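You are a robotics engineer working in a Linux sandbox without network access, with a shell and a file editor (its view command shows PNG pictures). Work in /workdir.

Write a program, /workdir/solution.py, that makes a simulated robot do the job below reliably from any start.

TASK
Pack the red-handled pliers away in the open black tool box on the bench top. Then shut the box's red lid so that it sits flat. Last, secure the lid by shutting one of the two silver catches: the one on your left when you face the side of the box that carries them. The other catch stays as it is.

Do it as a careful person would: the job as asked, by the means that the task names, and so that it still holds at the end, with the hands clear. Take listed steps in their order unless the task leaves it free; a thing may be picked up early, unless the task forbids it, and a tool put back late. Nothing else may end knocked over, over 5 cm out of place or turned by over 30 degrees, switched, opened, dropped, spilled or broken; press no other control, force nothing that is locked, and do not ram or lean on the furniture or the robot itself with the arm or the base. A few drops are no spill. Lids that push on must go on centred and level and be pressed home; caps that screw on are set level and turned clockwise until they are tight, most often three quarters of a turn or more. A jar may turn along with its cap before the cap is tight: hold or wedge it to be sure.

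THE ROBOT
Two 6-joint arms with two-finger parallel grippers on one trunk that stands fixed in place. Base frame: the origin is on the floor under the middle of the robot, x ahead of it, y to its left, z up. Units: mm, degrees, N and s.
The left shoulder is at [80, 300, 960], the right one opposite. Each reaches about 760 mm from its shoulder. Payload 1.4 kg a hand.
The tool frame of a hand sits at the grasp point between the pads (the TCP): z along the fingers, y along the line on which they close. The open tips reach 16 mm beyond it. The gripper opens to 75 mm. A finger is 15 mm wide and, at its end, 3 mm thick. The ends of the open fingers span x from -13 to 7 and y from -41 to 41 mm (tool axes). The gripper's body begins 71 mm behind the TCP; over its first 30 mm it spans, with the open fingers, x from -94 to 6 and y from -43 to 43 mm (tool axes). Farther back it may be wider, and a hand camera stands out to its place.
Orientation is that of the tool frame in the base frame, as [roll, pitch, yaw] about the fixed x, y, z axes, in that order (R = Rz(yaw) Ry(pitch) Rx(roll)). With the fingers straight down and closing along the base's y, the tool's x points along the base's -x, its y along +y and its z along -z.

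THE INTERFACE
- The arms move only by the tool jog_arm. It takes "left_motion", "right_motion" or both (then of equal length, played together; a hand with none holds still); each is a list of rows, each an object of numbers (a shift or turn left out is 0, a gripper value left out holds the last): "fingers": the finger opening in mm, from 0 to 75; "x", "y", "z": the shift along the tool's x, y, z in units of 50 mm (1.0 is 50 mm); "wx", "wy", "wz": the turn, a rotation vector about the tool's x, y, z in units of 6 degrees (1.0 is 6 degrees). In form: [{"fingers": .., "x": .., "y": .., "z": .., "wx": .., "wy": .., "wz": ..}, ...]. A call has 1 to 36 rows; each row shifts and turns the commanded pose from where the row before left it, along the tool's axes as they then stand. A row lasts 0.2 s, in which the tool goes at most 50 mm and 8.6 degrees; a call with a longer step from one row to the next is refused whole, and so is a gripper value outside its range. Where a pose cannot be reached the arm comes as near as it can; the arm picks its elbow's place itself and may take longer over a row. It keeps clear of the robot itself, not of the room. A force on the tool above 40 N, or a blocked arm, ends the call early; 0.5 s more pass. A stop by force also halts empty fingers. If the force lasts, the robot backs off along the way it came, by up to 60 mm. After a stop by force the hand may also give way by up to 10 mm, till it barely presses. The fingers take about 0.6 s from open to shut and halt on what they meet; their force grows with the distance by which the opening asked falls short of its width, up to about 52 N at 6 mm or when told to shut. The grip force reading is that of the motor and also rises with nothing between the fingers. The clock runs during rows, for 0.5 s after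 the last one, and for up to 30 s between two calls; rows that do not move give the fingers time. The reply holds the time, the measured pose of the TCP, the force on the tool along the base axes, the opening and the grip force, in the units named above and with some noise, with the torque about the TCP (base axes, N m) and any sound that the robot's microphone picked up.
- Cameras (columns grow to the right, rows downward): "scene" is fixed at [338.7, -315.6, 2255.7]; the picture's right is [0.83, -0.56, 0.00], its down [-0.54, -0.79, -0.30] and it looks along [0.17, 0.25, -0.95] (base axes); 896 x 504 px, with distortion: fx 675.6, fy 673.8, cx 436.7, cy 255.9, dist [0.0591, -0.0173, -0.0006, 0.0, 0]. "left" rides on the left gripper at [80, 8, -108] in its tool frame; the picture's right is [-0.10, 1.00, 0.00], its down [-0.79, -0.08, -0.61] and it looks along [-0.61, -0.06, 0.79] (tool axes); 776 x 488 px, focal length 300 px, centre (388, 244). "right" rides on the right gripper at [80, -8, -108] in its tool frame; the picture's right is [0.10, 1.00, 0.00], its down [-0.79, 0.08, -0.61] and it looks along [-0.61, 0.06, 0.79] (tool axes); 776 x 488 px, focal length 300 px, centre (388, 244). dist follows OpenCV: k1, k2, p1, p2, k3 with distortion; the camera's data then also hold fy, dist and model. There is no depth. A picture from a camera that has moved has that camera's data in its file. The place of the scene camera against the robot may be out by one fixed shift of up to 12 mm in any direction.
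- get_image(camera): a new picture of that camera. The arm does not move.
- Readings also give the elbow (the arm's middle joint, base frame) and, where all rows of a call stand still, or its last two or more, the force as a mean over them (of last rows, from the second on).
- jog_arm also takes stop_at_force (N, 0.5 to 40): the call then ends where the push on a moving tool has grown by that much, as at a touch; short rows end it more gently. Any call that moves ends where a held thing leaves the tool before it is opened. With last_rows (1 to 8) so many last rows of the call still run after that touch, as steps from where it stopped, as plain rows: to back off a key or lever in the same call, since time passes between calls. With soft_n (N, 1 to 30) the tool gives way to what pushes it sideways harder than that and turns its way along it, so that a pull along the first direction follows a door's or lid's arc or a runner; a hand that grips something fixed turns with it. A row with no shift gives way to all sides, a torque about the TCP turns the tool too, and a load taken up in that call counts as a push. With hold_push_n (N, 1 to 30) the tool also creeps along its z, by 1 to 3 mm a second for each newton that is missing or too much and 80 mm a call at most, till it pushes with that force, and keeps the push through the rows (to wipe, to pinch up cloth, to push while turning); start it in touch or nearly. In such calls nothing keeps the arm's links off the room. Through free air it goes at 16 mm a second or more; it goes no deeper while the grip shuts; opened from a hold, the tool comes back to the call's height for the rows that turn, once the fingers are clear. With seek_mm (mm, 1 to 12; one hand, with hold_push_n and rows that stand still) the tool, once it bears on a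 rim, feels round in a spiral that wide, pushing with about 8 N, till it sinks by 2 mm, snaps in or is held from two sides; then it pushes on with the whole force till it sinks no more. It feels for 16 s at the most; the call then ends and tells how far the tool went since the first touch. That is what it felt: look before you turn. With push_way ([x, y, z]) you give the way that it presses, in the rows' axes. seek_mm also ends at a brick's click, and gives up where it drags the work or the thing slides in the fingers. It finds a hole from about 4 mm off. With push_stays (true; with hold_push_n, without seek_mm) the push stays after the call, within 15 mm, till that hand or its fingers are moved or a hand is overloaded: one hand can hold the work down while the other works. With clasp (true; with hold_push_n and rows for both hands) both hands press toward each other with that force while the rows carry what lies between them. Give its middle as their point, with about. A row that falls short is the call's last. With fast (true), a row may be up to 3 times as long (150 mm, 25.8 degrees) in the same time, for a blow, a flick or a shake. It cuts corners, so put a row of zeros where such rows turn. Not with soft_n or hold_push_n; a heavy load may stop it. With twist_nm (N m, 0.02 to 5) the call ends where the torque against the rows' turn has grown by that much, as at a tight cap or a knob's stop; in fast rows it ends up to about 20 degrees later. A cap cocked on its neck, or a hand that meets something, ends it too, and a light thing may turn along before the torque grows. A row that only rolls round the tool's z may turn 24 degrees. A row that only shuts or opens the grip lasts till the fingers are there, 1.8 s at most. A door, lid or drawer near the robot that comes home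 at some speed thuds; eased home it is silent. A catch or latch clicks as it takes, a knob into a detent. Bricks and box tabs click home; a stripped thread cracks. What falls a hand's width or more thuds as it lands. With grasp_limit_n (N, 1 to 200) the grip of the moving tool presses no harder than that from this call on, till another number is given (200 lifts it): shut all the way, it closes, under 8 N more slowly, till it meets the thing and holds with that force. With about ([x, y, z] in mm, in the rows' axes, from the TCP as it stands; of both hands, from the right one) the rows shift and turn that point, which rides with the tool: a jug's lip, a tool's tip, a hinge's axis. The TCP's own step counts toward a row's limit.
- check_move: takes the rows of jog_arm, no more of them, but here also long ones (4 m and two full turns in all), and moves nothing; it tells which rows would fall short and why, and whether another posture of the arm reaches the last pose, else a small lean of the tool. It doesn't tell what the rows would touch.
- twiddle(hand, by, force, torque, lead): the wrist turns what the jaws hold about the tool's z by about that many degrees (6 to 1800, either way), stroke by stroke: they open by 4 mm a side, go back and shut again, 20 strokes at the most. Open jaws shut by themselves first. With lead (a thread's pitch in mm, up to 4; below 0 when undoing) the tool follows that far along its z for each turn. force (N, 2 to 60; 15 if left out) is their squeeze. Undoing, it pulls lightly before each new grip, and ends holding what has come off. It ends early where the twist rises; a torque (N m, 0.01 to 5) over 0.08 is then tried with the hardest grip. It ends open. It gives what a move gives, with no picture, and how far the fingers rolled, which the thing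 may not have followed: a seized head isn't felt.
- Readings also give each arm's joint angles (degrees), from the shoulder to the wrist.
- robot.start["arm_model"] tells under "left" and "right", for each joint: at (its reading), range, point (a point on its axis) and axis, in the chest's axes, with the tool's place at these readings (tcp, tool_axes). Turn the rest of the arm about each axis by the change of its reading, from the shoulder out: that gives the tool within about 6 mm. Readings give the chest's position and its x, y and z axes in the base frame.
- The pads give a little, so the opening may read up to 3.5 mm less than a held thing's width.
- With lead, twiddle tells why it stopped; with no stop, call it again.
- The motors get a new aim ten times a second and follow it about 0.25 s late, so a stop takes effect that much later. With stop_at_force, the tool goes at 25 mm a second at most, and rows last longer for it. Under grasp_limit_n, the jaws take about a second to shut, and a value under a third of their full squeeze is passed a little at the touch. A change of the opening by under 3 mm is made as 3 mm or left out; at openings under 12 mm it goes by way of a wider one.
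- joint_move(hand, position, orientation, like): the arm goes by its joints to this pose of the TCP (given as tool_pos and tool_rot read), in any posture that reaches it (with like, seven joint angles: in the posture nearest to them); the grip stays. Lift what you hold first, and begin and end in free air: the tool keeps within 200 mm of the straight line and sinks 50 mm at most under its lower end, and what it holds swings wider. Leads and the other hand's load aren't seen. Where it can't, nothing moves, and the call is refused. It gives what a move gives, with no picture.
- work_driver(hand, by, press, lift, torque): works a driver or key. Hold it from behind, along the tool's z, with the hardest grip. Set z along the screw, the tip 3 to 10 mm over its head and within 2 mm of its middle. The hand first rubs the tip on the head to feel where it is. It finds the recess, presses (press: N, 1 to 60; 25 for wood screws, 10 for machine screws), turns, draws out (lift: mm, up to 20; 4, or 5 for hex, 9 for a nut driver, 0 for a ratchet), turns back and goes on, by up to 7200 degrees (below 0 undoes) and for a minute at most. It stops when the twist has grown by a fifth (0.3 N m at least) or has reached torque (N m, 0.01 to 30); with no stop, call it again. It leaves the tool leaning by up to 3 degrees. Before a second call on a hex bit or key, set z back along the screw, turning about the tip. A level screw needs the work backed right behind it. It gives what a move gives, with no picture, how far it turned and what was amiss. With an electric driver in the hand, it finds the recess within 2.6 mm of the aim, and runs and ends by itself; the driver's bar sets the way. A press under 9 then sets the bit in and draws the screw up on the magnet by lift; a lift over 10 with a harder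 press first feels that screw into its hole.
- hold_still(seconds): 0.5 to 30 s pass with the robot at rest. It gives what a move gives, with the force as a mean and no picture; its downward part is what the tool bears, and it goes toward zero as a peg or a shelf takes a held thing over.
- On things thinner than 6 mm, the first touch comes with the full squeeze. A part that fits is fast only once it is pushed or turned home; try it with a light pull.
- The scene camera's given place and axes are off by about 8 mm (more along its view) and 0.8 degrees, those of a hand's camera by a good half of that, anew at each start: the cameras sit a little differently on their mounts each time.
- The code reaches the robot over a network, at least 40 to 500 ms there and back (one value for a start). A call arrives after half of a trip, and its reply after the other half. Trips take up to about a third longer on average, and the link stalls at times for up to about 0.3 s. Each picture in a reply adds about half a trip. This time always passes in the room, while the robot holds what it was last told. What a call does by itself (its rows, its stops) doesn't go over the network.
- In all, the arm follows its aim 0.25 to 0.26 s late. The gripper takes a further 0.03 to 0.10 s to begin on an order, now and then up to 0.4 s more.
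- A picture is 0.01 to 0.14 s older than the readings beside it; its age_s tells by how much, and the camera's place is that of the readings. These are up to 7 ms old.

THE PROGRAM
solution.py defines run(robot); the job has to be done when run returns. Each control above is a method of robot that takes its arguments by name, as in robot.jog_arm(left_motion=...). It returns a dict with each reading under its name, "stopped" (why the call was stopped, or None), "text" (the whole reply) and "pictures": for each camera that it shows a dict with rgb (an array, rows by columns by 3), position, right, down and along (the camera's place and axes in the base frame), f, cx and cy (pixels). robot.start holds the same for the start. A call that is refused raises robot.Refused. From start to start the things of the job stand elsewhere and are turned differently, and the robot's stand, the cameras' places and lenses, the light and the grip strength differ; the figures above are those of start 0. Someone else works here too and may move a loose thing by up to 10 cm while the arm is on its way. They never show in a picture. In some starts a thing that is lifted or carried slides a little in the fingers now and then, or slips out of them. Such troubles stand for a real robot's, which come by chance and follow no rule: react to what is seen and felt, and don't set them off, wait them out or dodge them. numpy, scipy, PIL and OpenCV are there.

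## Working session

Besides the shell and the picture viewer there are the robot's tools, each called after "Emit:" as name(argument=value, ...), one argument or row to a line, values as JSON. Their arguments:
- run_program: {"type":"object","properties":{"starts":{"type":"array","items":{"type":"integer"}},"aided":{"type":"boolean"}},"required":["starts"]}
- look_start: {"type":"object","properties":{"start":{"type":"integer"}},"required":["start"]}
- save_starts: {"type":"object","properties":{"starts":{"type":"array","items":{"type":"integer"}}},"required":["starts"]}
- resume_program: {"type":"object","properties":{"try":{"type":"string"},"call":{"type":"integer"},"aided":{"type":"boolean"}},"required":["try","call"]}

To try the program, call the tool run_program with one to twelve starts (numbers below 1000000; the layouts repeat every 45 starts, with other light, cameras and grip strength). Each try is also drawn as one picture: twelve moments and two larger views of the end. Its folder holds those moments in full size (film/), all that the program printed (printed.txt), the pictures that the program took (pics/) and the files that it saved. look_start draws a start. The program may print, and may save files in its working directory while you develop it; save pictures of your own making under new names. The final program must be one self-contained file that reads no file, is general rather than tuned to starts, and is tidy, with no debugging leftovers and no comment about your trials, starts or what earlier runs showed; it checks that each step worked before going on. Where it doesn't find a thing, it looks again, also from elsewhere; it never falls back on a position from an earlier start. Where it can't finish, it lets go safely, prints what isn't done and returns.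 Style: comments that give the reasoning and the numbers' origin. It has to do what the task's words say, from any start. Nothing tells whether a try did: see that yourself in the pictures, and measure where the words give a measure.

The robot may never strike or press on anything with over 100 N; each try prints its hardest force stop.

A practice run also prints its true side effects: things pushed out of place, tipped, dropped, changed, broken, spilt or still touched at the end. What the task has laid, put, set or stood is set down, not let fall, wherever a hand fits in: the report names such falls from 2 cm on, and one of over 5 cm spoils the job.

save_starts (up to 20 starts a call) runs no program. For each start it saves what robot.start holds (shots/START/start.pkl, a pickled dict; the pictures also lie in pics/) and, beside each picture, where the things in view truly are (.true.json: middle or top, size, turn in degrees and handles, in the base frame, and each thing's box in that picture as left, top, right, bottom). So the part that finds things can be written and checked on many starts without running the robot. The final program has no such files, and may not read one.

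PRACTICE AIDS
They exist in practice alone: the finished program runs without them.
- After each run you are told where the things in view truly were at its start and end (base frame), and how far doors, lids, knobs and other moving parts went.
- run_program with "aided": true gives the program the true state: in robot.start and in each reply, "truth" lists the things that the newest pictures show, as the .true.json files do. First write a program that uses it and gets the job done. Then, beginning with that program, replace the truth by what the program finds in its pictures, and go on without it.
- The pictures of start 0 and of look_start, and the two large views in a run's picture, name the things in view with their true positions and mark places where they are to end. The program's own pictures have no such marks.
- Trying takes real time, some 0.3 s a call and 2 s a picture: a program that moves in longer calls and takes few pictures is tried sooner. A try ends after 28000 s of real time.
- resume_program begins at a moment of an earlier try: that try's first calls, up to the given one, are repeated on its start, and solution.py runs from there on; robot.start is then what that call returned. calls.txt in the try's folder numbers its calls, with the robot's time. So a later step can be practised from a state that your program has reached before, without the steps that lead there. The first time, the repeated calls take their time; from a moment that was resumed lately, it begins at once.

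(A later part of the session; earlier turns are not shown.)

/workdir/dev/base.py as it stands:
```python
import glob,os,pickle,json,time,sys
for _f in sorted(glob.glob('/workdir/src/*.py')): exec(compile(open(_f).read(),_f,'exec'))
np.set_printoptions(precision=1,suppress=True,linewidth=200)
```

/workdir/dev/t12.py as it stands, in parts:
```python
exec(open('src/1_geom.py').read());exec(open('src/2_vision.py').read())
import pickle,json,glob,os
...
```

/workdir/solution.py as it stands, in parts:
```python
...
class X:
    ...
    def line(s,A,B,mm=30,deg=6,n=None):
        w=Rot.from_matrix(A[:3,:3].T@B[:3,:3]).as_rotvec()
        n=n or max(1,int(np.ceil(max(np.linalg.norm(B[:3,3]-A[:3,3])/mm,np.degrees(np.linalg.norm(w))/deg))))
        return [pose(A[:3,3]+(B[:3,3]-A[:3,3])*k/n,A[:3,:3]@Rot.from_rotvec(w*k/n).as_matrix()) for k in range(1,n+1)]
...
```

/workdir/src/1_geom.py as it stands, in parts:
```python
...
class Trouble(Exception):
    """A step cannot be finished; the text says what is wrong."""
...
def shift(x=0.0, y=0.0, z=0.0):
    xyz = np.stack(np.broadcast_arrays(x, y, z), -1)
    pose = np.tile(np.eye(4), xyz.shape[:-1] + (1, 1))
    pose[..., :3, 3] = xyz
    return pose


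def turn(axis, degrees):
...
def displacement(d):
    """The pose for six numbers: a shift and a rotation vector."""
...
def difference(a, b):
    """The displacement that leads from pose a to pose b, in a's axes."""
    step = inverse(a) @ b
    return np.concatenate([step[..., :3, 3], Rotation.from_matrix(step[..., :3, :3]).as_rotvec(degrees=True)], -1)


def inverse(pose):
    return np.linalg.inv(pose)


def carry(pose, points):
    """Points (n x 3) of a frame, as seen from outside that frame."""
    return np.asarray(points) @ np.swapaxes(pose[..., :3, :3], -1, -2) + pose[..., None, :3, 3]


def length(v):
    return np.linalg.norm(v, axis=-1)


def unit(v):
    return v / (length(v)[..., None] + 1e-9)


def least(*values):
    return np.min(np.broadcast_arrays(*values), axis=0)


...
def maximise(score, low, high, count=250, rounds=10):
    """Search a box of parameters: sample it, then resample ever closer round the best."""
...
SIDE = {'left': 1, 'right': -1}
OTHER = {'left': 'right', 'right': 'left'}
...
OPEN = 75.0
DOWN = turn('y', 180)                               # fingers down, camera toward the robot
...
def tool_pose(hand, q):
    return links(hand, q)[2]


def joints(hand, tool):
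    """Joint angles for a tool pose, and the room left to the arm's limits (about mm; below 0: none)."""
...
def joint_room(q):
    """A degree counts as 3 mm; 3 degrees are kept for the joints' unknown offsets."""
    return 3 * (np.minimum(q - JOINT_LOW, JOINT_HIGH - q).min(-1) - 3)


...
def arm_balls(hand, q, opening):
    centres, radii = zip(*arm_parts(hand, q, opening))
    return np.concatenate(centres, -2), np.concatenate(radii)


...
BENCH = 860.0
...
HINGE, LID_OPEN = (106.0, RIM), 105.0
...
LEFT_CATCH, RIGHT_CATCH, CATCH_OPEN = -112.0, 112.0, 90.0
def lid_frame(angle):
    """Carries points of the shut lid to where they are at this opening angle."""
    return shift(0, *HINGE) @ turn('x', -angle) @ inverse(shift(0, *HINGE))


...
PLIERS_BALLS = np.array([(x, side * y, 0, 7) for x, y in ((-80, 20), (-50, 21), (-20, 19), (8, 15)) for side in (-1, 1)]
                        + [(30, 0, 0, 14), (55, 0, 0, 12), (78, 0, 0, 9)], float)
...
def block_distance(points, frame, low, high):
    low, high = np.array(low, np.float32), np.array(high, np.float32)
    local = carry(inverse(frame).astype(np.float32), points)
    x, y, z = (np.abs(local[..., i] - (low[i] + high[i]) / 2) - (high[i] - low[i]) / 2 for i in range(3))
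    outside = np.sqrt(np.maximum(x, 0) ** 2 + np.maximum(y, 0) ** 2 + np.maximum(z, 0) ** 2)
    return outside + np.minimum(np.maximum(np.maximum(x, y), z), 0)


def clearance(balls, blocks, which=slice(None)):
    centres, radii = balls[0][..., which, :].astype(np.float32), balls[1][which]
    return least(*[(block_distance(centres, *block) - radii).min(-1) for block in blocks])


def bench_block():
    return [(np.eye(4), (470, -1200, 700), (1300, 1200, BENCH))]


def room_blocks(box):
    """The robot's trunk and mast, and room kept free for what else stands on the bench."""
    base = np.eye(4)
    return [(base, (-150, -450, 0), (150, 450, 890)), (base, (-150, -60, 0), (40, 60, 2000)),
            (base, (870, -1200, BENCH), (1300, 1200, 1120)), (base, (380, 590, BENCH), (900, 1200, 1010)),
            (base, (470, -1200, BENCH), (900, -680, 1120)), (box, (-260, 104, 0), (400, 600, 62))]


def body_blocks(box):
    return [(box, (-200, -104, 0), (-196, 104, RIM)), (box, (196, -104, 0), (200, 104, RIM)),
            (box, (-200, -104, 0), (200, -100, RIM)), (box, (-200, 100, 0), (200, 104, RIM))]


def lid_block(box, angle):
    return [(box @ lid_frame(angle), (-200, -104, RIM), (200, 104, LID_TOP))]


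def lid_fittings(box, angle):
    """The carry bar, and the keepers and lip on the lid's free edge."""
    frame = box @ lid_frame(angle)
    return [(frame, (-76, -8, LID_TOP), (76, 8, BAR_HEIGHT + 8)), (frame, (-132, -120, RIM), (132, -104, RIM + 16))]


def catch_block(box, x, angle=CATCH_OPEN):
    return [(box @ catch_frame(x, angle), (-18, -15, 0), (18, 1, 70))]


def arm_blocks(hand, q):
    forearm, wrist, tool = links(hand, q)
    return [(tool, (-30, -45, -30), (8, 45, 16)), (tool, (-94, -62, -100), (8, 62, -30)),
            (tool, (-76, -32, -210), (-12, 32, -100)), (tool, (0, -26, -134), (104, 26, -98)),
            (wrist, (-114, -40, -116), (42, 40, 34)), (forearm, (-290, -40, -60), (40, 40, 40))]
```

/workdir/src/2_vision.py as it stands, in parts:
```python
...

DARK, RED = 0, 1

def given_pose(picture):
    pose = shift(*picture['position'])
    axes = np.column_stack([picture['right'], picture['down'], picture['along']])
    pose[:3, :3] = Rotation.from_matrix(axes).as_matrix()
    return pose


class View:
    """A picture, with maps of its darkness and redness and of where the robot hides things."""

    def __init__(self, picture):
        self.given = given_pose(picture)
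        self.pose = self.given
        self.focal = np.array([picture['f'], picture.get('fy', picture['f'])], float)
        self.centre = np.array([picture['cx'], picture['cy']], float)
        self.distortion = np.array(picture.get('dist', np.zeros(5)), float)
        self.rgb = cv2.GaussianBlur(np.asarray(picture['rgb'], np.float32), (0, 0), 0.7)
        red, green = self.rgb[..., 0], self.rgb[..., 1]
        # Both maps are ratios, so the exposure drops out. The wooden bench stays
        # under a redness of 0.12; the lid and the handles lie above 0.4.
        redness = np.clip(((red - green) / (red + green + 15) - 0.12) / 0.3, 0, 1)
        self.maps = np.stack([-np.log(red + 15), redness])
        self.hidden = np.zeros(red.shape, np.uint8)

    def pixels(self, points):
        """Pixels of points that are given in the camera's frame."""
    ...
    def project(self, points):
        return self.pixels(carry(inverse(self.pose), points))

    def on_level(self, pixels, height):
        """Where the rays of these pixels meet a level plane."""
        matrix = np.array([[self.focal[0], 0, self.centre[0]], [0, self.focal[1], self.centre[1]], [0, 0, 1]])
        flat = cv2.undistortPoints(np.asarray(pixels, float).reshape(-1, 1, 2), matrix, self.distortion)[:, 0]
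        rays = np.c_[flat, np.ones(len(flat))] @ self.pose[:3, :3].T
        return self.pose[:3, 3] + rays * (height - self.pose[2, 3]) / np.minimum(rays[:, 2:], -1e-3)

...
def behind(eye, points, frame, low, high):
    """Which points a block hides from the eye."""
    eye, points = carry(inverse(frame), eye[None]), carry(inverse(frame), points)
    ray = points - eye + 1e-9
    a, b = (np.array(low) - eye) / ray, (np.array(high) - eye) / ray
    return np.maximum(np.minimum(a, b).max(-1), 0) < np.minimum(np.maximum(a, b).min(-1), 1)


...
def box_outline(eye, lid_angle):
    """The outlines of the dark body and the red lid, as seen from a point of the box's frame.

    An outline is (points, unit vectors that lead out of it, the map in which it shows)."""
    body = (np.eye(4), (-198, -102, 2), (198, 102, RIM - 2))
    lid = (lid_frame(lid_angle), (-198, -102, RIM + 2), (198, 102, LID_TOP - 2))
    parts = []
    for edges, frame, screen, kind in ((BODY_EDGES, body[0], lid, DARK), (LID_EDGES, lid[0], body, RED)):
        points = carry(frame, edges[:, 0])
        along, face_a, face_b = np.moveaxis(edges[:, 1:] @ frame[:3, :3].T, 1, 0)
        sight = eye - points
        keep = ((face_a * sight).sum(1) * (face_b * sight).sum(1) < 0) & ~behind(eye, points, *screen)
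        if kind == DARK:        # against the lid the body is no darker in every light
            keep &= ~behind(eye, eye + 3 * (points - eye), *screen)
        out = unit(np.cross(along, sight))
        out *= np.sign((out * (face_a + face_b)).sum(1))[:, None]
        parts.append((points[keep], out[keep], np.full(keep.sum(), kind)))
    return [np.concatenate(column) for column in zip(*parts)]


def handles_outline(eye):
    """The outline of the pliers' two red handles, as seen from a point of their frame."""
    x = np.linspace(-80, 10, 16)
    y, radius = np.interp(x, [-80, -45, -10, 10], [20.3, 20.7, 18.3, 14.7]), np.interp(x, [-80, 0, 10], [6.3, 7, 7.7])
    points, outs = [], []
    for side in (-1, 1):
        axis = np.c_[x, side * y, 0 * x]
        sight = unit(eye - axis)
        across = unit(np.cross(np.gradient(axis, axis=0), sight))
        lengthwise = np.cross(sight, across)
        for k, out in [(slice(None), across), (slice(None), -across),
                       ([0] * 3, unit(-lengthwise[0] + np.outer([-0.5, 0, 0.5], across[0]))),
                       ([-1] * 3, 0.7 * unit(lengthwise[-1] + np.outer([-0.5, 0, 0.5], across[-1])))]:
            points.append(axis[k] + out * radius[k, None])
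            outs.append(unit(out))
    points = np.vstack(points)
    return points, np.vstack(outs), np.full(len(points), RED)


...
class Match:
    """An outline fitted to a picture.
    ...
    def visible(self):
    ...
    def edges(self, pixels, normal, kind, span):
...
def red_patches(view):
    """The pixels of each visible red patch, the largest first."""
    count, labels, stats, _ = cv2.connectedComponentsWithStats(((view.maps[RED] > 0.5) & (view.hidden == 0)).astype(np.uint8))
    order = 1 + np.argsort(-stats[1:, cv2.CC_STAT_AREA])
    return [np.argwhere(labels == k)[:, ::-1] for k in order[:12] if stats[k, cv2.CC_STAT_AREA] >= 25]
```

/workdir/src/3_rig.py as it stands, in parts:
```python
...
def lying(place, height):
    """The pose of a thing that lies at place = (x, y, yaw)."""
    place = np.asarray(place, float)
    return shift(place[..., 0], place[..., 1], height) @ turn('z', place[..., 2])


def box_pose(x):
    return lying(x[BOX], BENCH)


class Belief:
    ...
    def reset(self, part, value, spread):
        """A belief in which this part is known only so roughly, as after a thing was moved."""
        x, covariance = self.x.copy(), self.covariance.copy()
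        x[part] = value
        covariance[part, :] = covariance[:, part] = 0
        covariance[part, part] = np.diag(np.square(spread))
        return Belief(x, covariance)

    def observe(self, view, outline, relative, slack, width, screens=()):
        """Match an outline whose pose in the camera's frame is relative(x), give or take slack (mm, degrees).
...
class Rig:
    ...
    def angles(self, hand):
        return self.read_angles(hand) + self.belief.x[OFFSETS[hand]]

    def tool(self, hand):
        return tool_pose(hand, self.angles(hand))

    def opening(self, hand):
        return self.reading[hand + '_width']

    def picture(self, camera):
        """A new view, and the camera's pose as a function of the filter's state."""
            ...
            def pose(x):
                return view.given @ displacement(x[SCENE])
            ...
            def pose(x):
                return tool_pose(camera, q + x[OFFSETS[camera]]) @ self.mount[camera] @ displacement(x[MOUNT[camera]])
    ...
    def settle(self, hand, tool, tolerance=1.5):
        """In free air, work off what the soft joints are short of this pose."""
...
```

View /workdir/pics/a.png

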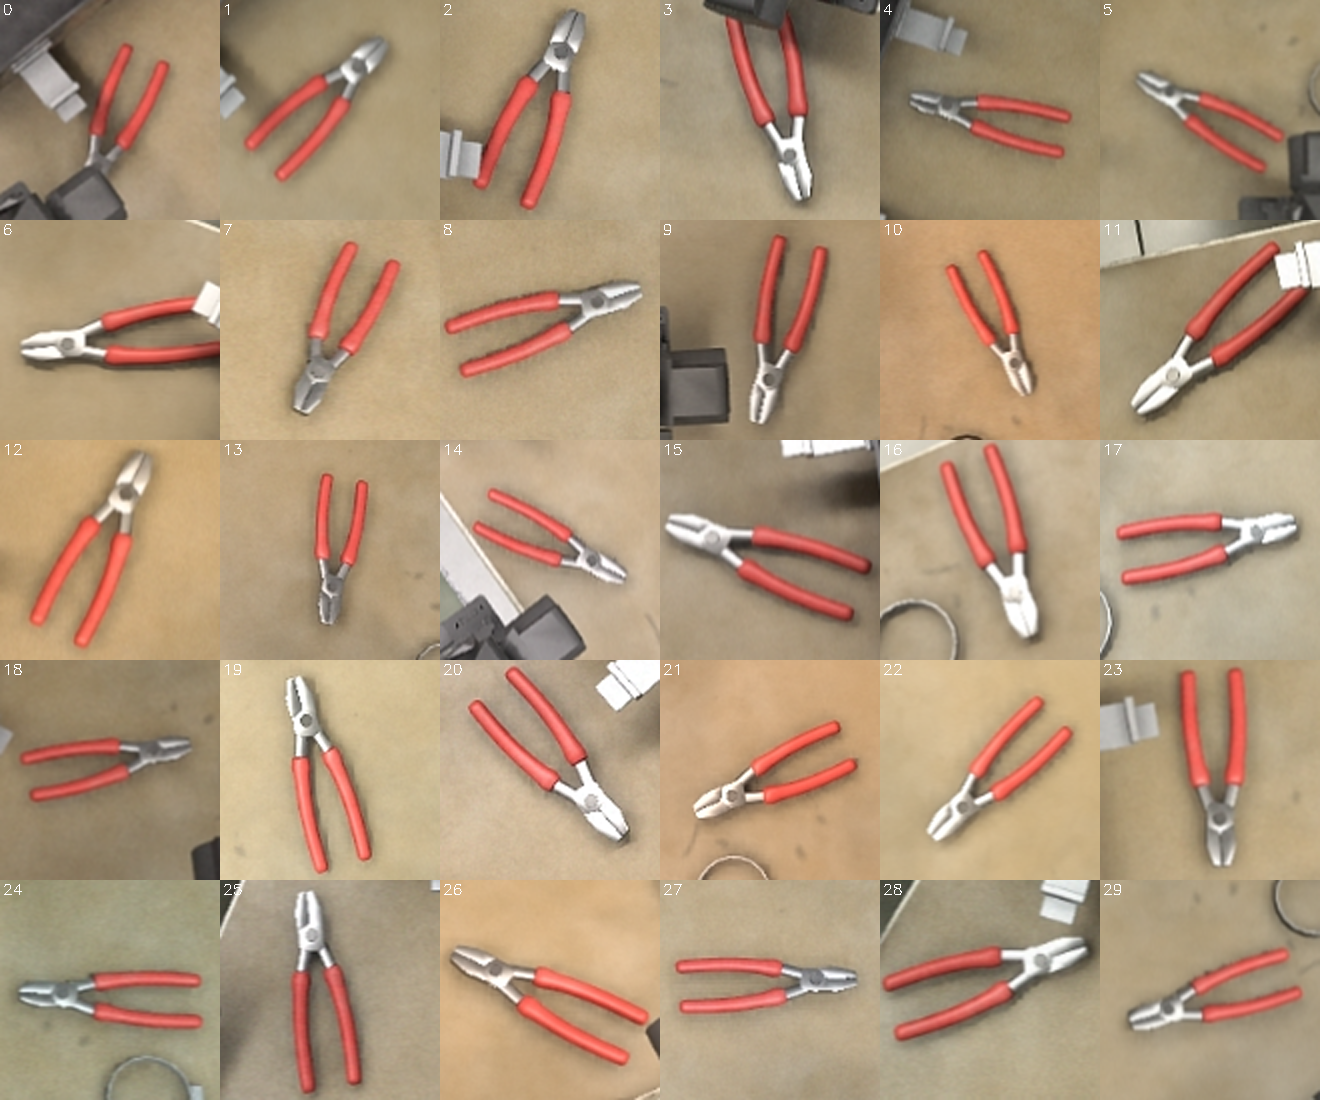

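```bash
cd /workdir; python3 - <<'E'
s=open('src/2_vision.py').read()
s=s.replace("DARK, RED = 0, 1","DARK, RED, GREY = 0, 1, 2")
s=s.replace("with maps of its darkness and redness and of where","with maps of its darkness, redness and greyness and of where")
s=s.replace("red, green = self.rgb[..., 0], self.rgb[..., 1]","red, green, blue = np.moveaxis(self.rgb, -1, 0)")
s=s.replace("# Both maps are ratios, so the exposure drops out. The wooden bench stays\n        # under a redness of 0.12; the lid and the handles lie above 0.4.","# The maps are ratios, so the exposure drops out. The wooden bench stays under\n        # a redness of about 0.12; the lid and the handles lie near 0.4.")
s=s.replace("np.stack([-np.log(red + 15), redness])","np.stack([-np.log(red + 15), redness, 2 * (blue - red) / (blue + red + 15)])")
s=s.replace('''def handles_outline(eye):
    """The outline of the pliers' two red handles, as seen from a point of their frame."""''','''def pliers_outline(eye):
    """The outline of the pliers' two red handles and grey head, as seen from a point of their frame."""''')
s=s.replace('''    points = np.vstack(points)
    return points, np.vstack(outs), np.full(len(points), RED)''','''    kinds = np.r_[np.full(sum(map(len, points)), RED), np.full(16, GREY)]
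    x = np.linspace(42, 80, 8)
    for side in (-1, 1):
        near = side * eye[1] > 0        # the outline is the head's lower edge on the near side, its upper edge beyond
        points.append(np.c_[x, side * np.interp(x, [42, 65, 80], [12.5, 12, 8.5]), np.full(8, -3 if near else 3)])
        outs.append(np.tile((0, side, 0), (8, 1)))
    return np.vstack(points), np.vstack(outs), kinds''')
open('src/2_vision.py','w').write(s)
E
cat > src/4_sight.py <<'E'


# ---------------------------------------------------------------- finding the things

class Sight(Rig):
    """Keeps track of the box and the pliers."""

    def __init__(self, robot):
        super().__init__(robot)
        self.lid, self.box_known = LID_OPEN, False

    @property
    def box(self):
        return box_pose(self.belief.x)

    @property
    def pliers(self):
        return lying(self.belief.x[PLIERS], BENCH + PLIERS_HEIGHT)

    def look(self, camera):
        """Take a picture, and bring the belief up to date by the box's outline in it."""
        view = self.picture(camera)
        tries = [self.match_box(view, self.belief)] if self.box_known else []
        if not tries or (tries[0][0].seen > 60 and tries[0][0].share < 0.55):
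            # Not where it was, or not seen yet. A place elsewhere has to fit clearly better.
            tries += [self.match_box(view, self.belief.reset(BOX, place, (25, 25, 7))) for place in self.box_guesses(view)]
        scores = [match.found * (1.3 if self.box_known and i == 0 else 1) for i, (match, _) in enumerate(tries)]
        view.has_box = False
        if tries:
            match, belief = tries[int(np.argmax(scores))]
            if match.found >= 25 and match.share >= 0.5:
                self.belief, self.box_known, view.has_box = belief, True, True
                view.pose = view.pose_for(belief.x)
        return view

    def match_box(self, view, belief):
        return belief.observe(view, lambda eye: box_outline(eye, self.lid),
                              lambda x: inverse(view.pose_for(x)) @ box_pose(x), (1.0, 0.2), 5)

    def box_guesses(self, view):
        """Places to try, from the large red patches: one of them is the lid."""
        lid_middle = carry(lid_frame(self.lid), [(0, 0, RIM + 35)])[0]
        for patch in red_patches(view)[:2]:
            x, y, _ = np.median(view.on_level(patch, BENCH + lid_middle[2]), 0)
            if len(patch) > 1500 and 400 < x < 1000 and abs(y) < 560:
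                for yaw in range(-54, 55, 18):
                    yield (*((x, y) - carry(turn('z', yaw), [lid_middle])[0, :2]), yaw)

    def find_pliers(self, view, inside=False):
        """Search a view for the pliers, lying on the bench or else inside the box."""
        height = BENCH + PLIERS_HEIGHT + inside * BOX_FLOOR
        screens = body_blocks(self.box) + catch_block(self.box, LEFT_CATCH) + catch_block(self.box, RIGHT_CATCH)
        lid = (self.box @ lid_frame(self.lid), (-212, -125, RIM - 12), (212, 116, LID_TOP + 12))
        for patch in red_patches(view):
            spots = view.on_level(patch, height)
            spots = spots[~behind(view.pose[:3, 3], spots, *lid)]
            if len(spots) < 0.7 * len(patch):
                continue
            x, y, _ = middle = spots.mean(0)
            in_box = block_distance(middle[None], self.box, (-200, -104, 0), (200, 104, RIM))[0] < 0
            if in_box != inside or not (440 < x < 950 and -750 < y < 450):
                continue
            # The patch is one handle or both; its long axis gives the pliers' direction but for its sign.
            axis = np.linalg.eigh(np.cov(spots[:, :2].T))[1][:, 1]
            tries = []
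            for yaw in np.degrees(np.arctan2(axis[1], axis[0])) + np.array([0, 180]):
                for aside in (-18, 18):
                    place = lying((x, y, yaw), 0) @ (35, aside, 0, 1)
                    tries.append(self.belief.reset(PLIERS, (*place[:2], yaw), (15, 15, 8)).observe(
                        view, pliers_outline, lambda s: inverse(view.pose_for(s)) @ lying(s[PLIERS], height),
                        (1.0, 0.5), 3, screens))
            match, belief = max(tries, key=lambda pair: pair[0].found)
            if match.found >= 35 and match.share > 0.6:
                self.belief = belief
                return True
        return False
E
cat >> dev/base.py <<'E'
def truebox(things):
    lid=[x for x in things if x['name']=='tool box lid'][0]
    ax=-np.array(lid['axis']); yaw=np.degrees(np.arctan2(ax[1],ax[0]))
    cs=[x for x in things if x['name']=='tool box left catch']
    if cs:
        d=np.array(lid['pivot'])-cs[0]['pivot'];y2=np.degrees(np.arctan2(d[1],d[0])-np.arctan2(214,112));yaw=(yaw+y2)/2
    p=np.array(lid['pivot'])-carry(turn('z',yaw),[(0,106,123)])[0];return np.r_[p[:2],yaw]
def truepliers(things):
    T=[x for x in things if x['name']=='pliers']
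    return np.r_[T[0]['centre'][:2],T[0]['yaw']] if T else None
def things(s): return json.load(open(f'/workdir/shots/{s}/pics/000_scene.true.json'))['things']
def wrap(d): d=np.array(d,float);d[2]=(d[2]+180)%360-180;return d
class Fake:
    def __init__(s,n):
        s.start=pickle.load(open(f'/workdir/shots/{n}/start.pkl','rb'));s.start['truth']=things(n);s.start.setdefault('stopped',None);s.start.setdefault('text','');s.n=0
    def __getattr__(s,k):
        def f(**kw):
            s.n+=1;return s.start
        return f
E
cat > dev/t19.py <<'E'
exec(open('dev/base.py').read())
M0=Match.refine
log=[]
def rf(s): M0(s);log.append((int(s.found),s.seen))
Match.refine=rf
for s in range(30):
    r=Sight(Fake(s));t=time.time();log.clear();v=r.look('scene');b=sorted(log)[::-1][:3];log.clear();t1=time.time()-t
    ok=r.find_pliers(v);B=truebox(things(s));P=truepliers(things(s))
    rel=difference(inverse(lying(B,BENCH))@lying(P,868),inverse(r.box)@r.pliers)[[0,1,5]]
    print(s,v.has_box,r.belief.x[BOX]-B,b,round(t1,1),ok,rel,sorted(log)[::-1][:3],round(time.time()-t-t1,1))
E
timeout 400 python3 dev/t19.py
```

```text
0 True [20.1 11.3  0.5] [(243, 286), (237, 286), (235, 286)] 0.9 True [-0.7  6.1 -0.5] [(78, 81), (78, 81), (48, 92)] 0.2
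1 True [2.7 7.5 0.5] [(225, 286), (225, 286), (224, 286)] 0.8 True [-0.6  9.5 -0. ] [(92, 92), (90, 92), (48, 92)] 0.2
2 True [ -2.8 -15.1  -0.6] [(223, 277), (222, 277), (217, 278)] 1.4 True [2.  1.5 0.5] [(88, 91), (88, 91), (45, 92)] 0.2
3 True [ 7.4 -6.6  0.9] [(163, 230), (162, 230), (132, 231)] 0.7 True [-5.7 -4.3  0.7] [(49, 57), (49, 57), (29, 40)] 0.2
4 True [17.7 -2.7  0.6] [(239, 286), (237, 286), (236, 286)] 1.6 True [-6.7  6.3 -0.1] [(84, 92), (84, 92), (52, 92)] 0.2
5 True [-1.4 15.1 -1.1] [(249, 286), (246, 286), (243, 286)] 0.9 True [0.3 3.9 1. ] [(87, 91), (87, 91), (50, 74)] 0.2
6 True [-12.9 -16.8   0.2] [(133, 196), (133, 196), (130, 191)] 0.7 True [ 6.7  3.7 -1. ] [(82, 84), (82, 84), (46, 67)] 0.2
7 True [16.  13.7  0.4] [(225, 279), (200, 280), (197, 280)] 0.9 True [3.1 6.3 0.1] [(91, 92), (91, 92), (48, 92)] 0.2
8 True [24.4 20.6  0.6] [(216, 286), (198, 262), (192, 262)] 0.9 True [ 1.7  0.8 -0.8] [(90, 92), (90, 92), (49, 92)] 0.2
9 True [-17.4  12.5  -0.4] [(200, 275), (200, 275), (191, 274)] 0.9 True [-1.1  9.7  0.4] [(78, 86), (78, 86), (46, 92)] 0.2
10 True [-12.   -7.4   0.1] [(187, 262), (184, 262), (181, 262)] 0.9 True [ 6.2  3.1 -0.4] [(92, 92), (92, 92), (55, 92)] 0.2
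11 True [ 8.2 10.6  0.1] [(193, 255), (176, 257), (159, 235)] 0.9 True [ 0.1  2.1 -0.4] [(83, 83), (83, 83), (47, 80)] 0.2
12 True [-1.1 14.2 -0.3] [(204, 262), (170, 258), (169, 259)] 0.9 True [ 1.   3.  -0.6] [(89, 92), (88, 92), (48, 92)] 0.2
13 True [-2.2 13.1 -0.2] [(236, 265), (235, 265), (235, 264)] 0.9 True [-0.2  8.3  0.2] [(91, 92), (91, 92), (51, 92)] 0.2
14 True [-18.6   7.1  -0.2] [(236, 271), (235, 271), (233, 271)] 0.9 True [-0.7  8.9  0.7] [(76, 92), (76, 92), (51, 92)] 0.2
15 True [10.7 -0.3 -0.6] [(170, 246), (169, 246), (168, 246)] 0.9 True [ 5.7  6.6 -0.4] [(78, 92), (76, 92), (47, 89)] 0.2
16 True [3.9 0.2 0.2] [(176, 278), (172, 278), (155, 279)] 0.9 True [ 1.6 -1.2 -0. ] [(91, 92), (90, 92), (47, 92)] 0.2
17 True [-15.9  20.4  -0.1] [(206, 265), (202, 265), (202, 265)] 1.0 True [3.6 3.7 0.2] [(76, 92), (76, 92), (52, 92)] 0.2
18 True [-29.8  25.9  -1.5] [(240, 282), (238, 282), (237, 282)] 1.0 True [-1.6  8.1  0.5] [(90, 92), (90, 92), (50, 92)] 0.2
19 True [-4.6 11.  -0. ] [(206, 265), (205, 265), (203, 265)] 1.0 True [ 0.3  7.7 -0.1] [(92, 92), (92, 92), (50, 87)] 0.2
20 True [-10.3 -11.4  -0.9] [(210, 286), (209, 286), (174, 286)] 1.0 True [-4.9 -3.4  0.2] [(84, 92), (84, 92), (50, 87)] 0.2
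21 True [26.6  8.5  1. ] [(214, 263), (211, 262), (197, 262)] 0.9 True [ 7.4  6.4 -1.2] [(86, 92), (85, 92), (48, 92)] 0.2
22 True [32.7 32.4  0.9] [(216, 286), (208, 286), (206, 286)] 1.0 True [ 3.   2.7 -0.8] [(87, 92), (87, 92), (49, 92)] 0.2
23 True [-20.3  -5.6  -0.2] [(166, 256), (166, 256), (163, 256)] 1.0 True [ 1.9 14.   0.3] [(88, 92), (88, 92), (46, 92)] 0.2
24 True [-6.4 10.1 -0.1] [(251, 283), (243, 282), (236, 282)] 1.0 True [-0.7  5.  -0.6] [(79, 92), (78, 92), (51, 92)] 0.2
25 True [21.4  7.7 -0.1] [(189, 256), (182, 256), (177, 256)] 1.0 True [ 2.4  9.8 -0.4] [(76, 92), (76, 92), (47, 80)] 0.2
26 True [-14.1   2.9  -0.1] [(222, 286), (219, 286), (218, 286)] 1.0 True [-3.4  0.5 -1.4] [(79, 85), (79, 85), (50, 68)] 0.2
27 True [14.7  0.7  0.7] [(249, 286), (247, 286), (106, 286)] 1.0 True [-1.3  7.3  0.1] [(87, 92), (87, 92), (49, 92)] 0.2
28 True [44.4 -3.2  0.9] [(196, 274), (191, 274), (190, 273)] 1.6 True [-0.6 10.1 -0.6] [(78, 92), (77, 92), (46, 92)] 0.2
29 True [-19.4  28.6  -0.2] [(211, 286), (191, 262), (185, 262)] 0.9 True [-1.6  5.3 -0.3] [(76, 92), (76, 92), (48, 92)] 0.2
```

```bash
cd /workdir; cat >> dev/base.py <<'E'
def overlay(view,match,sc=1):
    im=cv2.resize((255*(view.rgb[...,::-1]/255.)**.75).astype(np.uint8),None,fx=sc,fy=sc,interpolation=cv2.INTER_CUBIC)
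    hid=cv2.resize(view.hidden,None,fx=sc,fy=sc,interpolation=cv2.INTER_NEAREST)>0;im[hid]=im[hid]*.7+(60,0,0)
    P,o,k=match.visible()
    if len(P):
        u=view.pixels(carry(match.place(match.d),P));n=unit(view.pixels(carry(match.place(match.d),P+o))-u);off,st=match.edges(u,n,k,2)
        for a,b,c in zip(u,off,st): cv2.circle(im,tuple((((a+.5)*sc-.5)*16).astype(int).tolist()),20,(0,255,0) if abs(b)<1.6 and c>.15 else (255,0,255) if c>.15 else (0,255,255),-1,cv2.LINE_AA,4)
    return im
E
cat > dev/t20.py <<'E'
exec(open('dev/base.py').read())
ims=[]
for s in (6,15,16,23,10,28):
    r=Sight(Fake(s));v=r.look('scene');m,b=r.match_box(v,r.belief);c=v.project(carry(r.box,[(0,40,120)]))[0]
    ims.append(cv2.getRectSubPix(overlay(v,m,1.25),(500,500),tuple(c*1.25)))
cv2.imwrite('pics/a.png',np.vstack([np.hstack(ims[i:i+3]) for i in (0,3)]))
E
timeout 400 python3 dev/t20.py
```

```text
(no output)
```

View /workdir/pics/a.png

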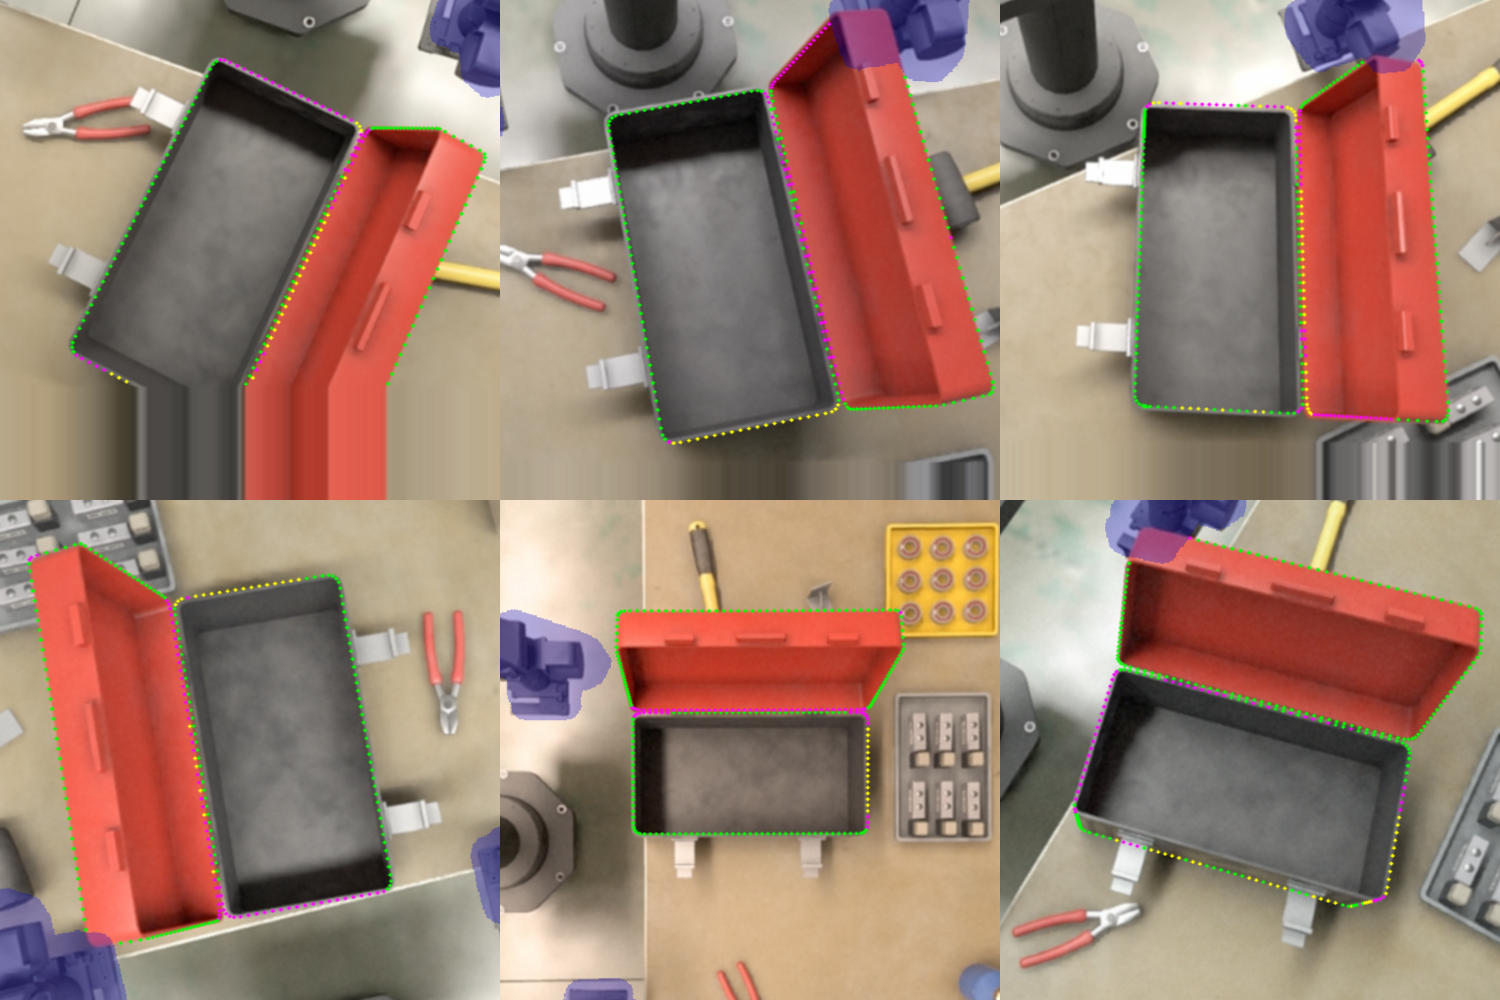

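```bash
cd /workdir; python3 - <<'E'
s=open('src/2_vision.py').read()
s=s.replace("        if kind == DARK:        # against","        keep &= length(points[:, 1:] - HINGE) > 14      # there the two parts run into each other\n        if kind == DARK:        # against")
open('src/2_vision.py','w').write(s)
E
cat > src/5_moves.py <<'E'


# ---------------------------------------------------------------- moving about

def pointing(place, heading, tilt, roll=0.0):
    """A tool pose whose fingers lean from straight down toward a heading."""
    return shift(*np.moveaxis(place, -1, 0)) @ turn('z', heading) @ turn('y', -np.asarray(tilt)) @ DOWN @ turn('z', roll)


def resting(hand):
    """Drawn back from the bench, out of the other arm's way and the scene camera's."""
    return pointing(np.array([270, 340.0 * SIDE[hand], 1010]), 10 * SIDE[hand], 10)


class Mover(Sight):
    """Plans and drives collision-free moves."""

    def __init__(self, robot):
        super().__init__(robot)
        self.load = {hand: None for hand in SIDE}   # the pliers' pose in the tool's frame, while it holds them
        self.catch = CATCH_OPEN

    def box_blocks(self):
        return (body_blocks(self.box) + lid_block(self.box, self.lid) + lid_fittings(self.box, self.lid)
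                + catch_block(self.box, LEFT_CATCH, self.catch) + catch_block(self.box, RIGHT_CATCH))

    def obstacles(self, hand):
        """All that a hand passes at a distance: flat things on the bench count as a 20 mm layer."""
        return (bench_block(20) + room_blocks(self.box) + self.box_blocks()
                + arm_blocks(OTHER[hand], self.angles(OTHER[hand])))

    def balls(self, hand, q):
        centres, radii = arm_balls(hand, q, self.opening(hand))
        if self.load[hand] is None:
            return centres, radii
        held = carry(tool_pose(hand, q) @ self.load[hand], PLIERS_BALLS[:, :3])
        return np.concatenate([centres, held], -2), np.r_[radii, PLIERS_BALLS[:, 3]]

    def route(self, hand, goal, blocks):
        """A path of joint angles: straight, or bent as little as keeps 35 mm clear (less near its ends)."""
        start, t = self.angles(hand), np.linspace(0, 1, 21)[:, None]

        def path(bends):
            return start + t * (goal - start) + 3 * t * (1 - t) * ((1 - t) * bends[..., None, :6] + t * bends[..., None, 6:])

        def room(bends):
            q = path(bends)
            return least(clearance(self.balls(hand, q), blocks), 35 + joint_room(q))

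        bends = np.zeros(12)
        straight = room(bends)
        wanted = least(35, straight[0] - 2 + 120 * t[:, 0], straight[-1] - 2 + 120 * t[::-1, 0])
        if (straight < wanted).any():
            reach = np.tile([50, 70, 70, 70, 50, 50], 2)
            bends, _ = maximise(lambda b: np.minimum((room(b) - wanted).min(-1), 0) - 0.06 * length(b), -reach, reach, 120, 12)
            if (room(bends) < np.minimum(wanted - 2, 15)).any():
                raise Trouble('the %s arm has no clear way' % hand)
        return path(bends)

    def travel(self, hand, tool, pace=35, blocks=None):
        """Through free air to a pose."""
        path = self.route(hand, joints(hand, tool)[0], blocks or self.obstacles(hand))
        self.bias[hand] = np.zeros(6)
        return self.follow(hand, path[1:], pace)

    def park(self, hand):
        if length(self.tool(hand)[:3, 3] - resting(hand)[:3, 3]) > 40:
            self.travel(hand, resting(hand))

    def view_from(self, hand, target, eye, roll=0.0):
        """Look at a point from as near to eye as is safe, so that it shows above the fingers in the picture."""
        blocks = self.obstacles(hand)

        def score(q):
            camera = tool_pose(hand, q) @ self.mount[hand]
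            sight = unit(carry(inverse(camera), [target])[..., 0, :])
            room = clearance(self.balls(hand, q), blocks)
            return (4 * np.minimum(room - 50, 0) - length(camera[..., :3, 3] - eye)
                    - 400 * length(sight - unit(np.array([0, -0.36, 1]))) - 0.5 * np.abs(q[..., 5] - roll))

        q, _ = maximise(score, (-60, -30, 35, -70, 25, -100), (75, 90, 150, 75, 155, 100), 150)
        self.travel(hand, tool_pose(hand, q))
        return self.look(hand)

    def find_box(self):
        self.look('scene')
        for hand in SIDE:       # straight up and back is free, wherever the box is
            self.line(hand, shift(x=-20, z=110) @ self.tool(hand), 25)
        for _ in range(3):
            if self.look('scene').has_box:
                return
            for hand in SIDE:
                self.line(hand, resting(hand), 25)
                if self.look(hand).has_box:
                    return
        raise Trouble('the tool box was not found')

    def calibrate(self, hand):
        """Views of the box from several sides, with the wrist turned differently, give the joints' offsets."""
        self.grip(hand, OPEN)
        middle, side = carry(self.box, [(-40, 40, 110)])[0], SIDE[hand]
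        eyes = [(340, 260 * side, 1200), (420, middle[1] + 40 * side, 1260), (500, middle[1] + 400 * side, 1180)]
        views = []
        for round_ in range(2):
            views += [self.view_from(hand, middle, np.add(eye, (-40 * round_, 0, 50 * round_)), roll)
                      for eye, roll in zip(eyes, (0, 40 - 80 * round_, 80 * round_ - 40))]
            if sum(view.has_box for view in views) >= 3 and self.learn_mount(hand, views):
                return
        if sum(view.has_box for view in views) < 2:
            raise Trouble("the %s hand's camera does not find the tool box" % hand)
E
python3 - <<'E'
s=open('/workdir/src/1_geom.py').read()
s=s.replace('''def bench_block():
    return [(np.eye(4), (470, -1200, 700), (1300, 1200, BENCH))]''','''def bench_block(layer=0):
    return [(np.eye(4), (470, -1200, 700), (1300, 1200, BENCH + layer))]''')
open('/workdir/src/1_geom.py','w').write(s)
E
cat > dev/hooks.py <<'E'


# ======== DEV ONLY
import threading as _th,os as _os,pickle as _pk,time as _time
_t=_th.Timer(1500,lambda:(print('WATCHDOG',flush=True),_os._exit(3)));_t.daemon=True;_t.start()
np.set_printoptions(precision=1,suppress=True,linewidth=220)
def dbg(*a):
    with open('dbg.txt','a') as f: print(*a,file=f)
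def _extra(l): return [x for x in l['text'].split('\n') if not x.startswith(('clock','left_','right_','chest','left joints','right joints','stopped'))]
class _Count:
    def __init__(s,r): s._r=r;s.start=r.start;s.n=0;s.truth=r.start.get('truth');s.np=0
    def __getattr__(s,k):
        f=getattr(s._r,k)
        def g(**kw):
            s.n+=1;r=f(**kw)
            if 'truth' in r and r['truth']: s.truth=r['truth']
            return r
        return g
_ri=Rig.__init__
def _init(s,robot): _ri(s,_Count(robot))
Rig.__init__=_init
_jog=Rig.jog
def jog(s,hand,rows,**o):
    ok=_jog(s,hand,rows,**o);l=s.reading
    if not ok or _extra(l): dbg(f"   #{s.robot.n} {hand} STOP/TEXT",l['stopped'],_extra(l))
    return ok
Rig.jog=jog
_fol=Rig.follow
def follow(s,hand,path,pace=30,push=None,**o):
    ok=_fol(s,hand,path,pace,push,**o);l=s.reading;T=tool_pose(hand,path[-1])
    dbg(f"   #{s.robot.n} t={l['clock']:.0f} {hand[0]} to",T[:3,3],'err',s.tool(hand)[:3,3]-T[:3,3],'dq',s.angles(hand)-path[-1],'F',l[hand+'_wrist_force'],'w',l[hand+'_width'],'' if push is None else ('push',np.round(np.reshape(push,(-1,3))[-1]).tolist()))
    return ok
Rig.follow=follow
_gr=Rig.grip
def grip(s,hand,*a,**o):
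    w=_gr(s,hand,*a,**o);dbg(f"   #{s.robot.n} grip {hand}",a,o,'->',w,s.reading[hand+'_grip_force']);return w
Rig.grip=grip
def _overlay(view,match):
    im=(255*(np.clip(view.rgb[...,::-1],0,255)/255.)**.75).astype(np.uint8);hid=view.hidden>0;im[hid]=im[hid]*.8+(40,0,0)
    if match is not None:
        P,o,k=match.visible()
        if len(P):
            u=view.pixels(carry(match.place(match.d),P));n=unit(view.pixels(carry(match.place(match.d),P+o))-u);off,st=match.edges(u,n,k,2)
            for a,b,c in zip(u,off,st): cv2.circle(im,tuple((a*16).astype(int).tolist()),20,(0,255,0) if abs(b)<1.6 and c>.15 else (255,0,255) if c>.15 else (0,255,255),-1,cv2.LINE_AA,4)
    return im
_ms=[]
_ob=Belief.observe
def observe(s,*a,**k):
    m,b=_ob(s,*a,**k);_ms.append((m,b));return m,b
Belief.observe=observe
def _taken(s):
    t=[m for m,b in _ms if b is s.belief];return t[0] if t else (max([m for m,b in _ms],key=lambda m:m.found) if _ms else None)
_lk=Sight.look
def look(s,camera,*a,**k):
    _ms.clear();T0=s.tool(camera) if camera in SIDE else np.eye(4);B0=s.box
    v=_lk(s,camera,*a,**k);m=_taken(s);T1=s.tool(camera) if camera in SIDE else np.eye(4)
    dbg(f" #{s.robot.n} look {camera}",v.has_box,m and (int(m.found),m.seen,m.d),'tries',len(_ms),'box',s.belief.x[BOX],'tcp-in-box moved',(inverse(s.box)@T1)[:3,3]-(inverse(B0)@T0)[:3,3],s.belief.x[OFFSETS[camera]] if camera in SIDE else '')
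    cv2.imwrite(f'v{s.robot.n:03d}_{camera}.jpg',_overlay(v,m));return v
Sight.look=look
_fp=Sight.find_pliers
def find_pliers(s,view,*a,**k):
    _ms.clear();ok=_fp(s,view,*a,**k);m=_taken(s)
    dbg(f" #{s.robot.n} pliers",ok,m and (int(m.found),m.seen),s.belief.x[PLIERS],[(t['centre'],t['yaw']) for t in (s.robot.truth or []) if t['name']=='pliers'])
    cv2.imwrite(f'v{s.robot.n:03d}_pliers.jpg',_overlay(view,m));return ok
Sight.find_pliers=find_pliers
_lm=Rig.learn_mount
def learn_mount(s,hand,views):
    _ms.clear();ok=_lm(s,hand,views);m=_taken(s);dbg(' mount',hand,ok,int(m.found),m.seen,s.belief.x[MOUNT[hand]],s.belief.x[OFFSETS[hand]],np.sqrt(np.diag(s.belief.covariance))[OFFSETS[hand]]);return ok
Rig.learn_mount=learn_mount
def snap(s,*cams):
    for c in cams:
        r=s.robot.get_image(camera=c);cv2.imwrite(f'v{s.robot.n:03d}_snap_{c}.jpg',r['pictures'][c]['rgb'][...,::-1])
    dbg(f' #{s.robot.n} truth',[(t['name'][-10:],t.get('now'),t['centre'],t.get('yaw'),t.get('tilt')) for t in (s.robot.truth or []) if 'centre' in t and ('box' in t['name'] or 'pliers' in t['name'])])
E
cat > build.sh <<'E'
#!/bin/bash
# ./build.sh            -> final solution.py ; ./build.sh dev [script] -> with dev hooks
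cd /workdir
cat src/*.py > solution.py
if [ "$1" = dev ]; then cat dev/hooks.py $2 >> solution.py; fi
python3 -m py_compile solution.py && rm -rf __pycache__ && wc -l solution.py
E
chmod +x build.sh
cat > dev/sim.py <<'E'
# kinematic dry run of solution.py: rows move an ideal arm; pictures are the start's
import sys,os,pickle,json,time,numpy as np
os.makedirs('/tmp/dry',exist_ok=True);os.chdir('/tmp/dry');open('dbg.txt','w')
exec(open('/workdir/solution.py').read())
class Dry:
    Refused=RuntimeError
    def __init__(s,n):
        s.start=pickle.load(open(f'/workdir/shots/{n}/start.pkl','rb'));s.start['truth']=json.load(open(f'/workdir/shots/{n}/pics/000_scene.true.json'))['things'];s.r=dict(s.start,stopped=None,text='');s.n=0
    def T(s,h):
        T=shift(*s.r[h+'_tool_pos']);T[:3,:3]=Rotation.from_euler('xyz',s.r[h+'_tool_rot'],degrees=True).as_matrix();return T
    def jog_arm(s,**k):
        s.n+=1;assert s.n<3000
        for h in SIDE:
            T=s.T(h);rows=k.get(h+'_motion',[]);assert len(rows)<=36
            for r in rows:
                d=np.array([r.get(a,0) for a in('x','y','z','wx','wy','wz')])*(50,50,50,6,6,6);assert length(d[:3])<=50 and length(d[3:])<=8.6,d
                T=T@displacement(d);s.r[h+'_width']=r.get('fingers',s.r[h+'_width'])
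            s.r[h+'_tool_pos']=T[:3,3].tolist();s.r[h+'_tool_rot']=Rotation.from_matrix(T[:3,:3]).as_euler('xyz',degrees=True).tolist();s.r['clock']+=.2*len(rows)
        return dict(s.r)
    def hold_still(s,**k): return dict(s.r)
    def get_image(s,camera):
        s.n+=1;assert s.n<3000;p=dict(s.start['pictures'][camera])
        if camera in SIDE:
            T0=shift(*s.start[camera+'_tool_pos']);T0[:3,:3]=Rotation.from_euler('xyz',s.start[camera+'_tool_rot'],degrees=True).as_matrix()
            C=s.T(camera)@inverse(T0)@given_pose(p);p.update(position=C[:3,3],right=C[:3,0],down=C[:3,1],along=C[:3,2],rgb=0*p['rgb']+100)
        return dict(pictures={camera:p},stopped=None,text='')
for n in sys.argv[1:]:
    t=time.time();run(Dry(int(n)));print(n,'dry ok',round(time.time()-t,1))
E
cat > dev/x1.py <<'E'
def run(robot):
    m=Mover(robot);m.find_box()
    for h in SIDE:
        try: m.calibrate(h)
        except Trouble as e: dbg('TROUBLE',e)
        for i,eye in enumerate([(450,200*SIDE[h],1100),(560,-150 if h=='right' else 60,1250)]):
            m.view_from(h,carry(m.box,[(0,0,80)])[0],eye);T=m.tool(h)@shift(5,5,5);m.line(h,T);m.settle(h,T)
        m.park(h)
    m.find_pliers(m.look('scene'));snap(m)
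E
./build.sh dev dev/x1.py; timeout 200 python3 dev/sim.py 3; cut -c1-170 /tmp/dry/dbg.txt | head -30
```

```text
941 solution.py
3 dry ok 7.2
 #1 look scene True (130, 152, array([ 1.9,  0.4, -1. ,  0.2,  0.5,  0.9])) tries 7 box [650.3 125.1 -11.5] tcp-in-box moved [-612.4 -252.     0. ] 
   #2 left STOP/TEXT None ['']
   #2 t=2 l to [282.9 300.2 999.6] err [-0.6 -0.2  3.2] dq [ 0.  -0.4 -0.4  0.4 -0.   0. ] F [-0.1, -0.7, 0.7] w 75.0 
   #3 right STOP/TEXT None ['']
   #3 t=3 r to [ 377.  -302.9  994.1] err [-0.6 -0.3  3.9] dq [-0.1 -0.4 -0.4  0.4 -0.  -0.1] F [0.0, 0.1, 0.1] w 75.0 
 #4 look scene True (130, 152, array([-0.1, -0. , -0.1,  0.2,  0.3,  0. ])) tries 1 box [652.2 124.  -11.4] tcp-in-box moved [-2.3  1.2  0. ] 
   #5 left STOP/TEXT None ['']
   #5 grip left (75.0,) {} -> 75.0 0.0
   #6 left STOP/TEXT None ['']
   #6 t=6 l to [ 443.5  206.3 1144.5] err [ 3.1 -1.3  0.6] dq [ 0.1  0.4 -0.4 -0.4  0.3 -0.3] F [-0.1, -0.7, 0.7] w 75.0 
 #7 look left False (0, 141, array([0., 0., 0., 0., 0., 0.])) tries 1 box [652.2 124.  -11.4] tcp-in-box moved [0. 0. 0.] [0. 0. 0. 0. 0. 0.]
   #8 left STOP/TEXT None ['']
   #8 t=11 l to [ 464.5  213.2 1178.4] err [ 0.6  0.3 -1. ] dq [-0.2  0.4 -0.4  0.4 -0.3  0.3] F [-0.1, -0.7, 0.7] w 75.0 
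 #9 look left False (0, 110, array([0., 0., 0., 0., 0., 0.])) tries 1 box [652.2 124.  -11.4] tcp-in-box moved [0. 0. 0.] [0. 0. 0. 0. 0. 0.]
   #10 left STOP/TEXT None ['']
   #10 t=16 l to [ 459.8  419.4 1119.3] err [ 0.6  0.8 -0.6] dq [-0.1  0.4 -0.4  0.3 -0.3 -0.3] F [-0.1, -0.7, 0.7] w 75.0 
 #11 look left False (0, 215, array([0., 0., 0., 0., 0., 0.])) tries 1 box [652.2 124.  -11.4] tcp-in-box moved [0. 0. 0.] [0. 0. 0. 0. 0. 0.]
   #12 left STOP/TEXT None ['']
   #12 t=19 l to [ 398.1  194.  1177.6] err [-0.1  0.8 -4.8] dq [-0.   0.4  0.4  0.4  0.3  0.3] F [-0.1, -0.7, 0.7] w 75.0 
 #13 look left False (0, 157, array([0., 0., 0., 0., 0., 0.])) tries 1 box [652.2 124.  -11.4] tcp-in-box moved [0. 0. 0.] [0. 0. 0. 0. 0. 0.]
   #14 left STOP/TEXT None ['']
   #14 t=21 l to [ 428.3  162.6 1197.2] err [ 1.9 -2.1 -3.3] dq [ 0.1  0.4  0.4 -0.4  0.3 -0.3] F [-0.1, -0.7, 0.7] w 75.0 
 #15 look left False (0, 109, array([0., 0., 0., 0., 0., 0.])) tries 1 box [652.2 124.  -11.4] tcp-in-box moved [0. 0. 0.] [0. 0. 0. 0. 0. 0.]
   #16 left STOP/TEXT None ['']
   #16 t=25 l to [ 407.4  385.8 1155.2] err [3.  1.7 1.3] dq [-0.1  0.4 -0.4 -0.4 -0.3 -0.3] F [-0.1, -0.7, 0.7] w 75.0 
 #17 look left False (0, 221, array([0., 0., 0., 0., 0., 0.])) tries 1 box [652.2 124.  -11.4] tcp-in-box moved [0. 0. 0.] [0. 0. 0. 0. 0. 0.]
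TROUBLE the left hand's camera does not find the tool box
   #18 left STOP/TEXT None ['']
   #18 t=28 l to [ 532.1  141.4 1051.1] err [-0.1 -0.7 -1.8] dq [ 0.2  0.4 -0.4  0.4  0.3  0.3] F [-0.1, -0.7, 0.7] w 75.0 
 #19 look left False (0, 93, array([0., 0., 0., 0., 0., 0.])) tries 1 box [652.2 124.  -11.4] tcp-in-box moved [0. 0. 0.] [0. 0. 0. 0. 0. 0.]
```

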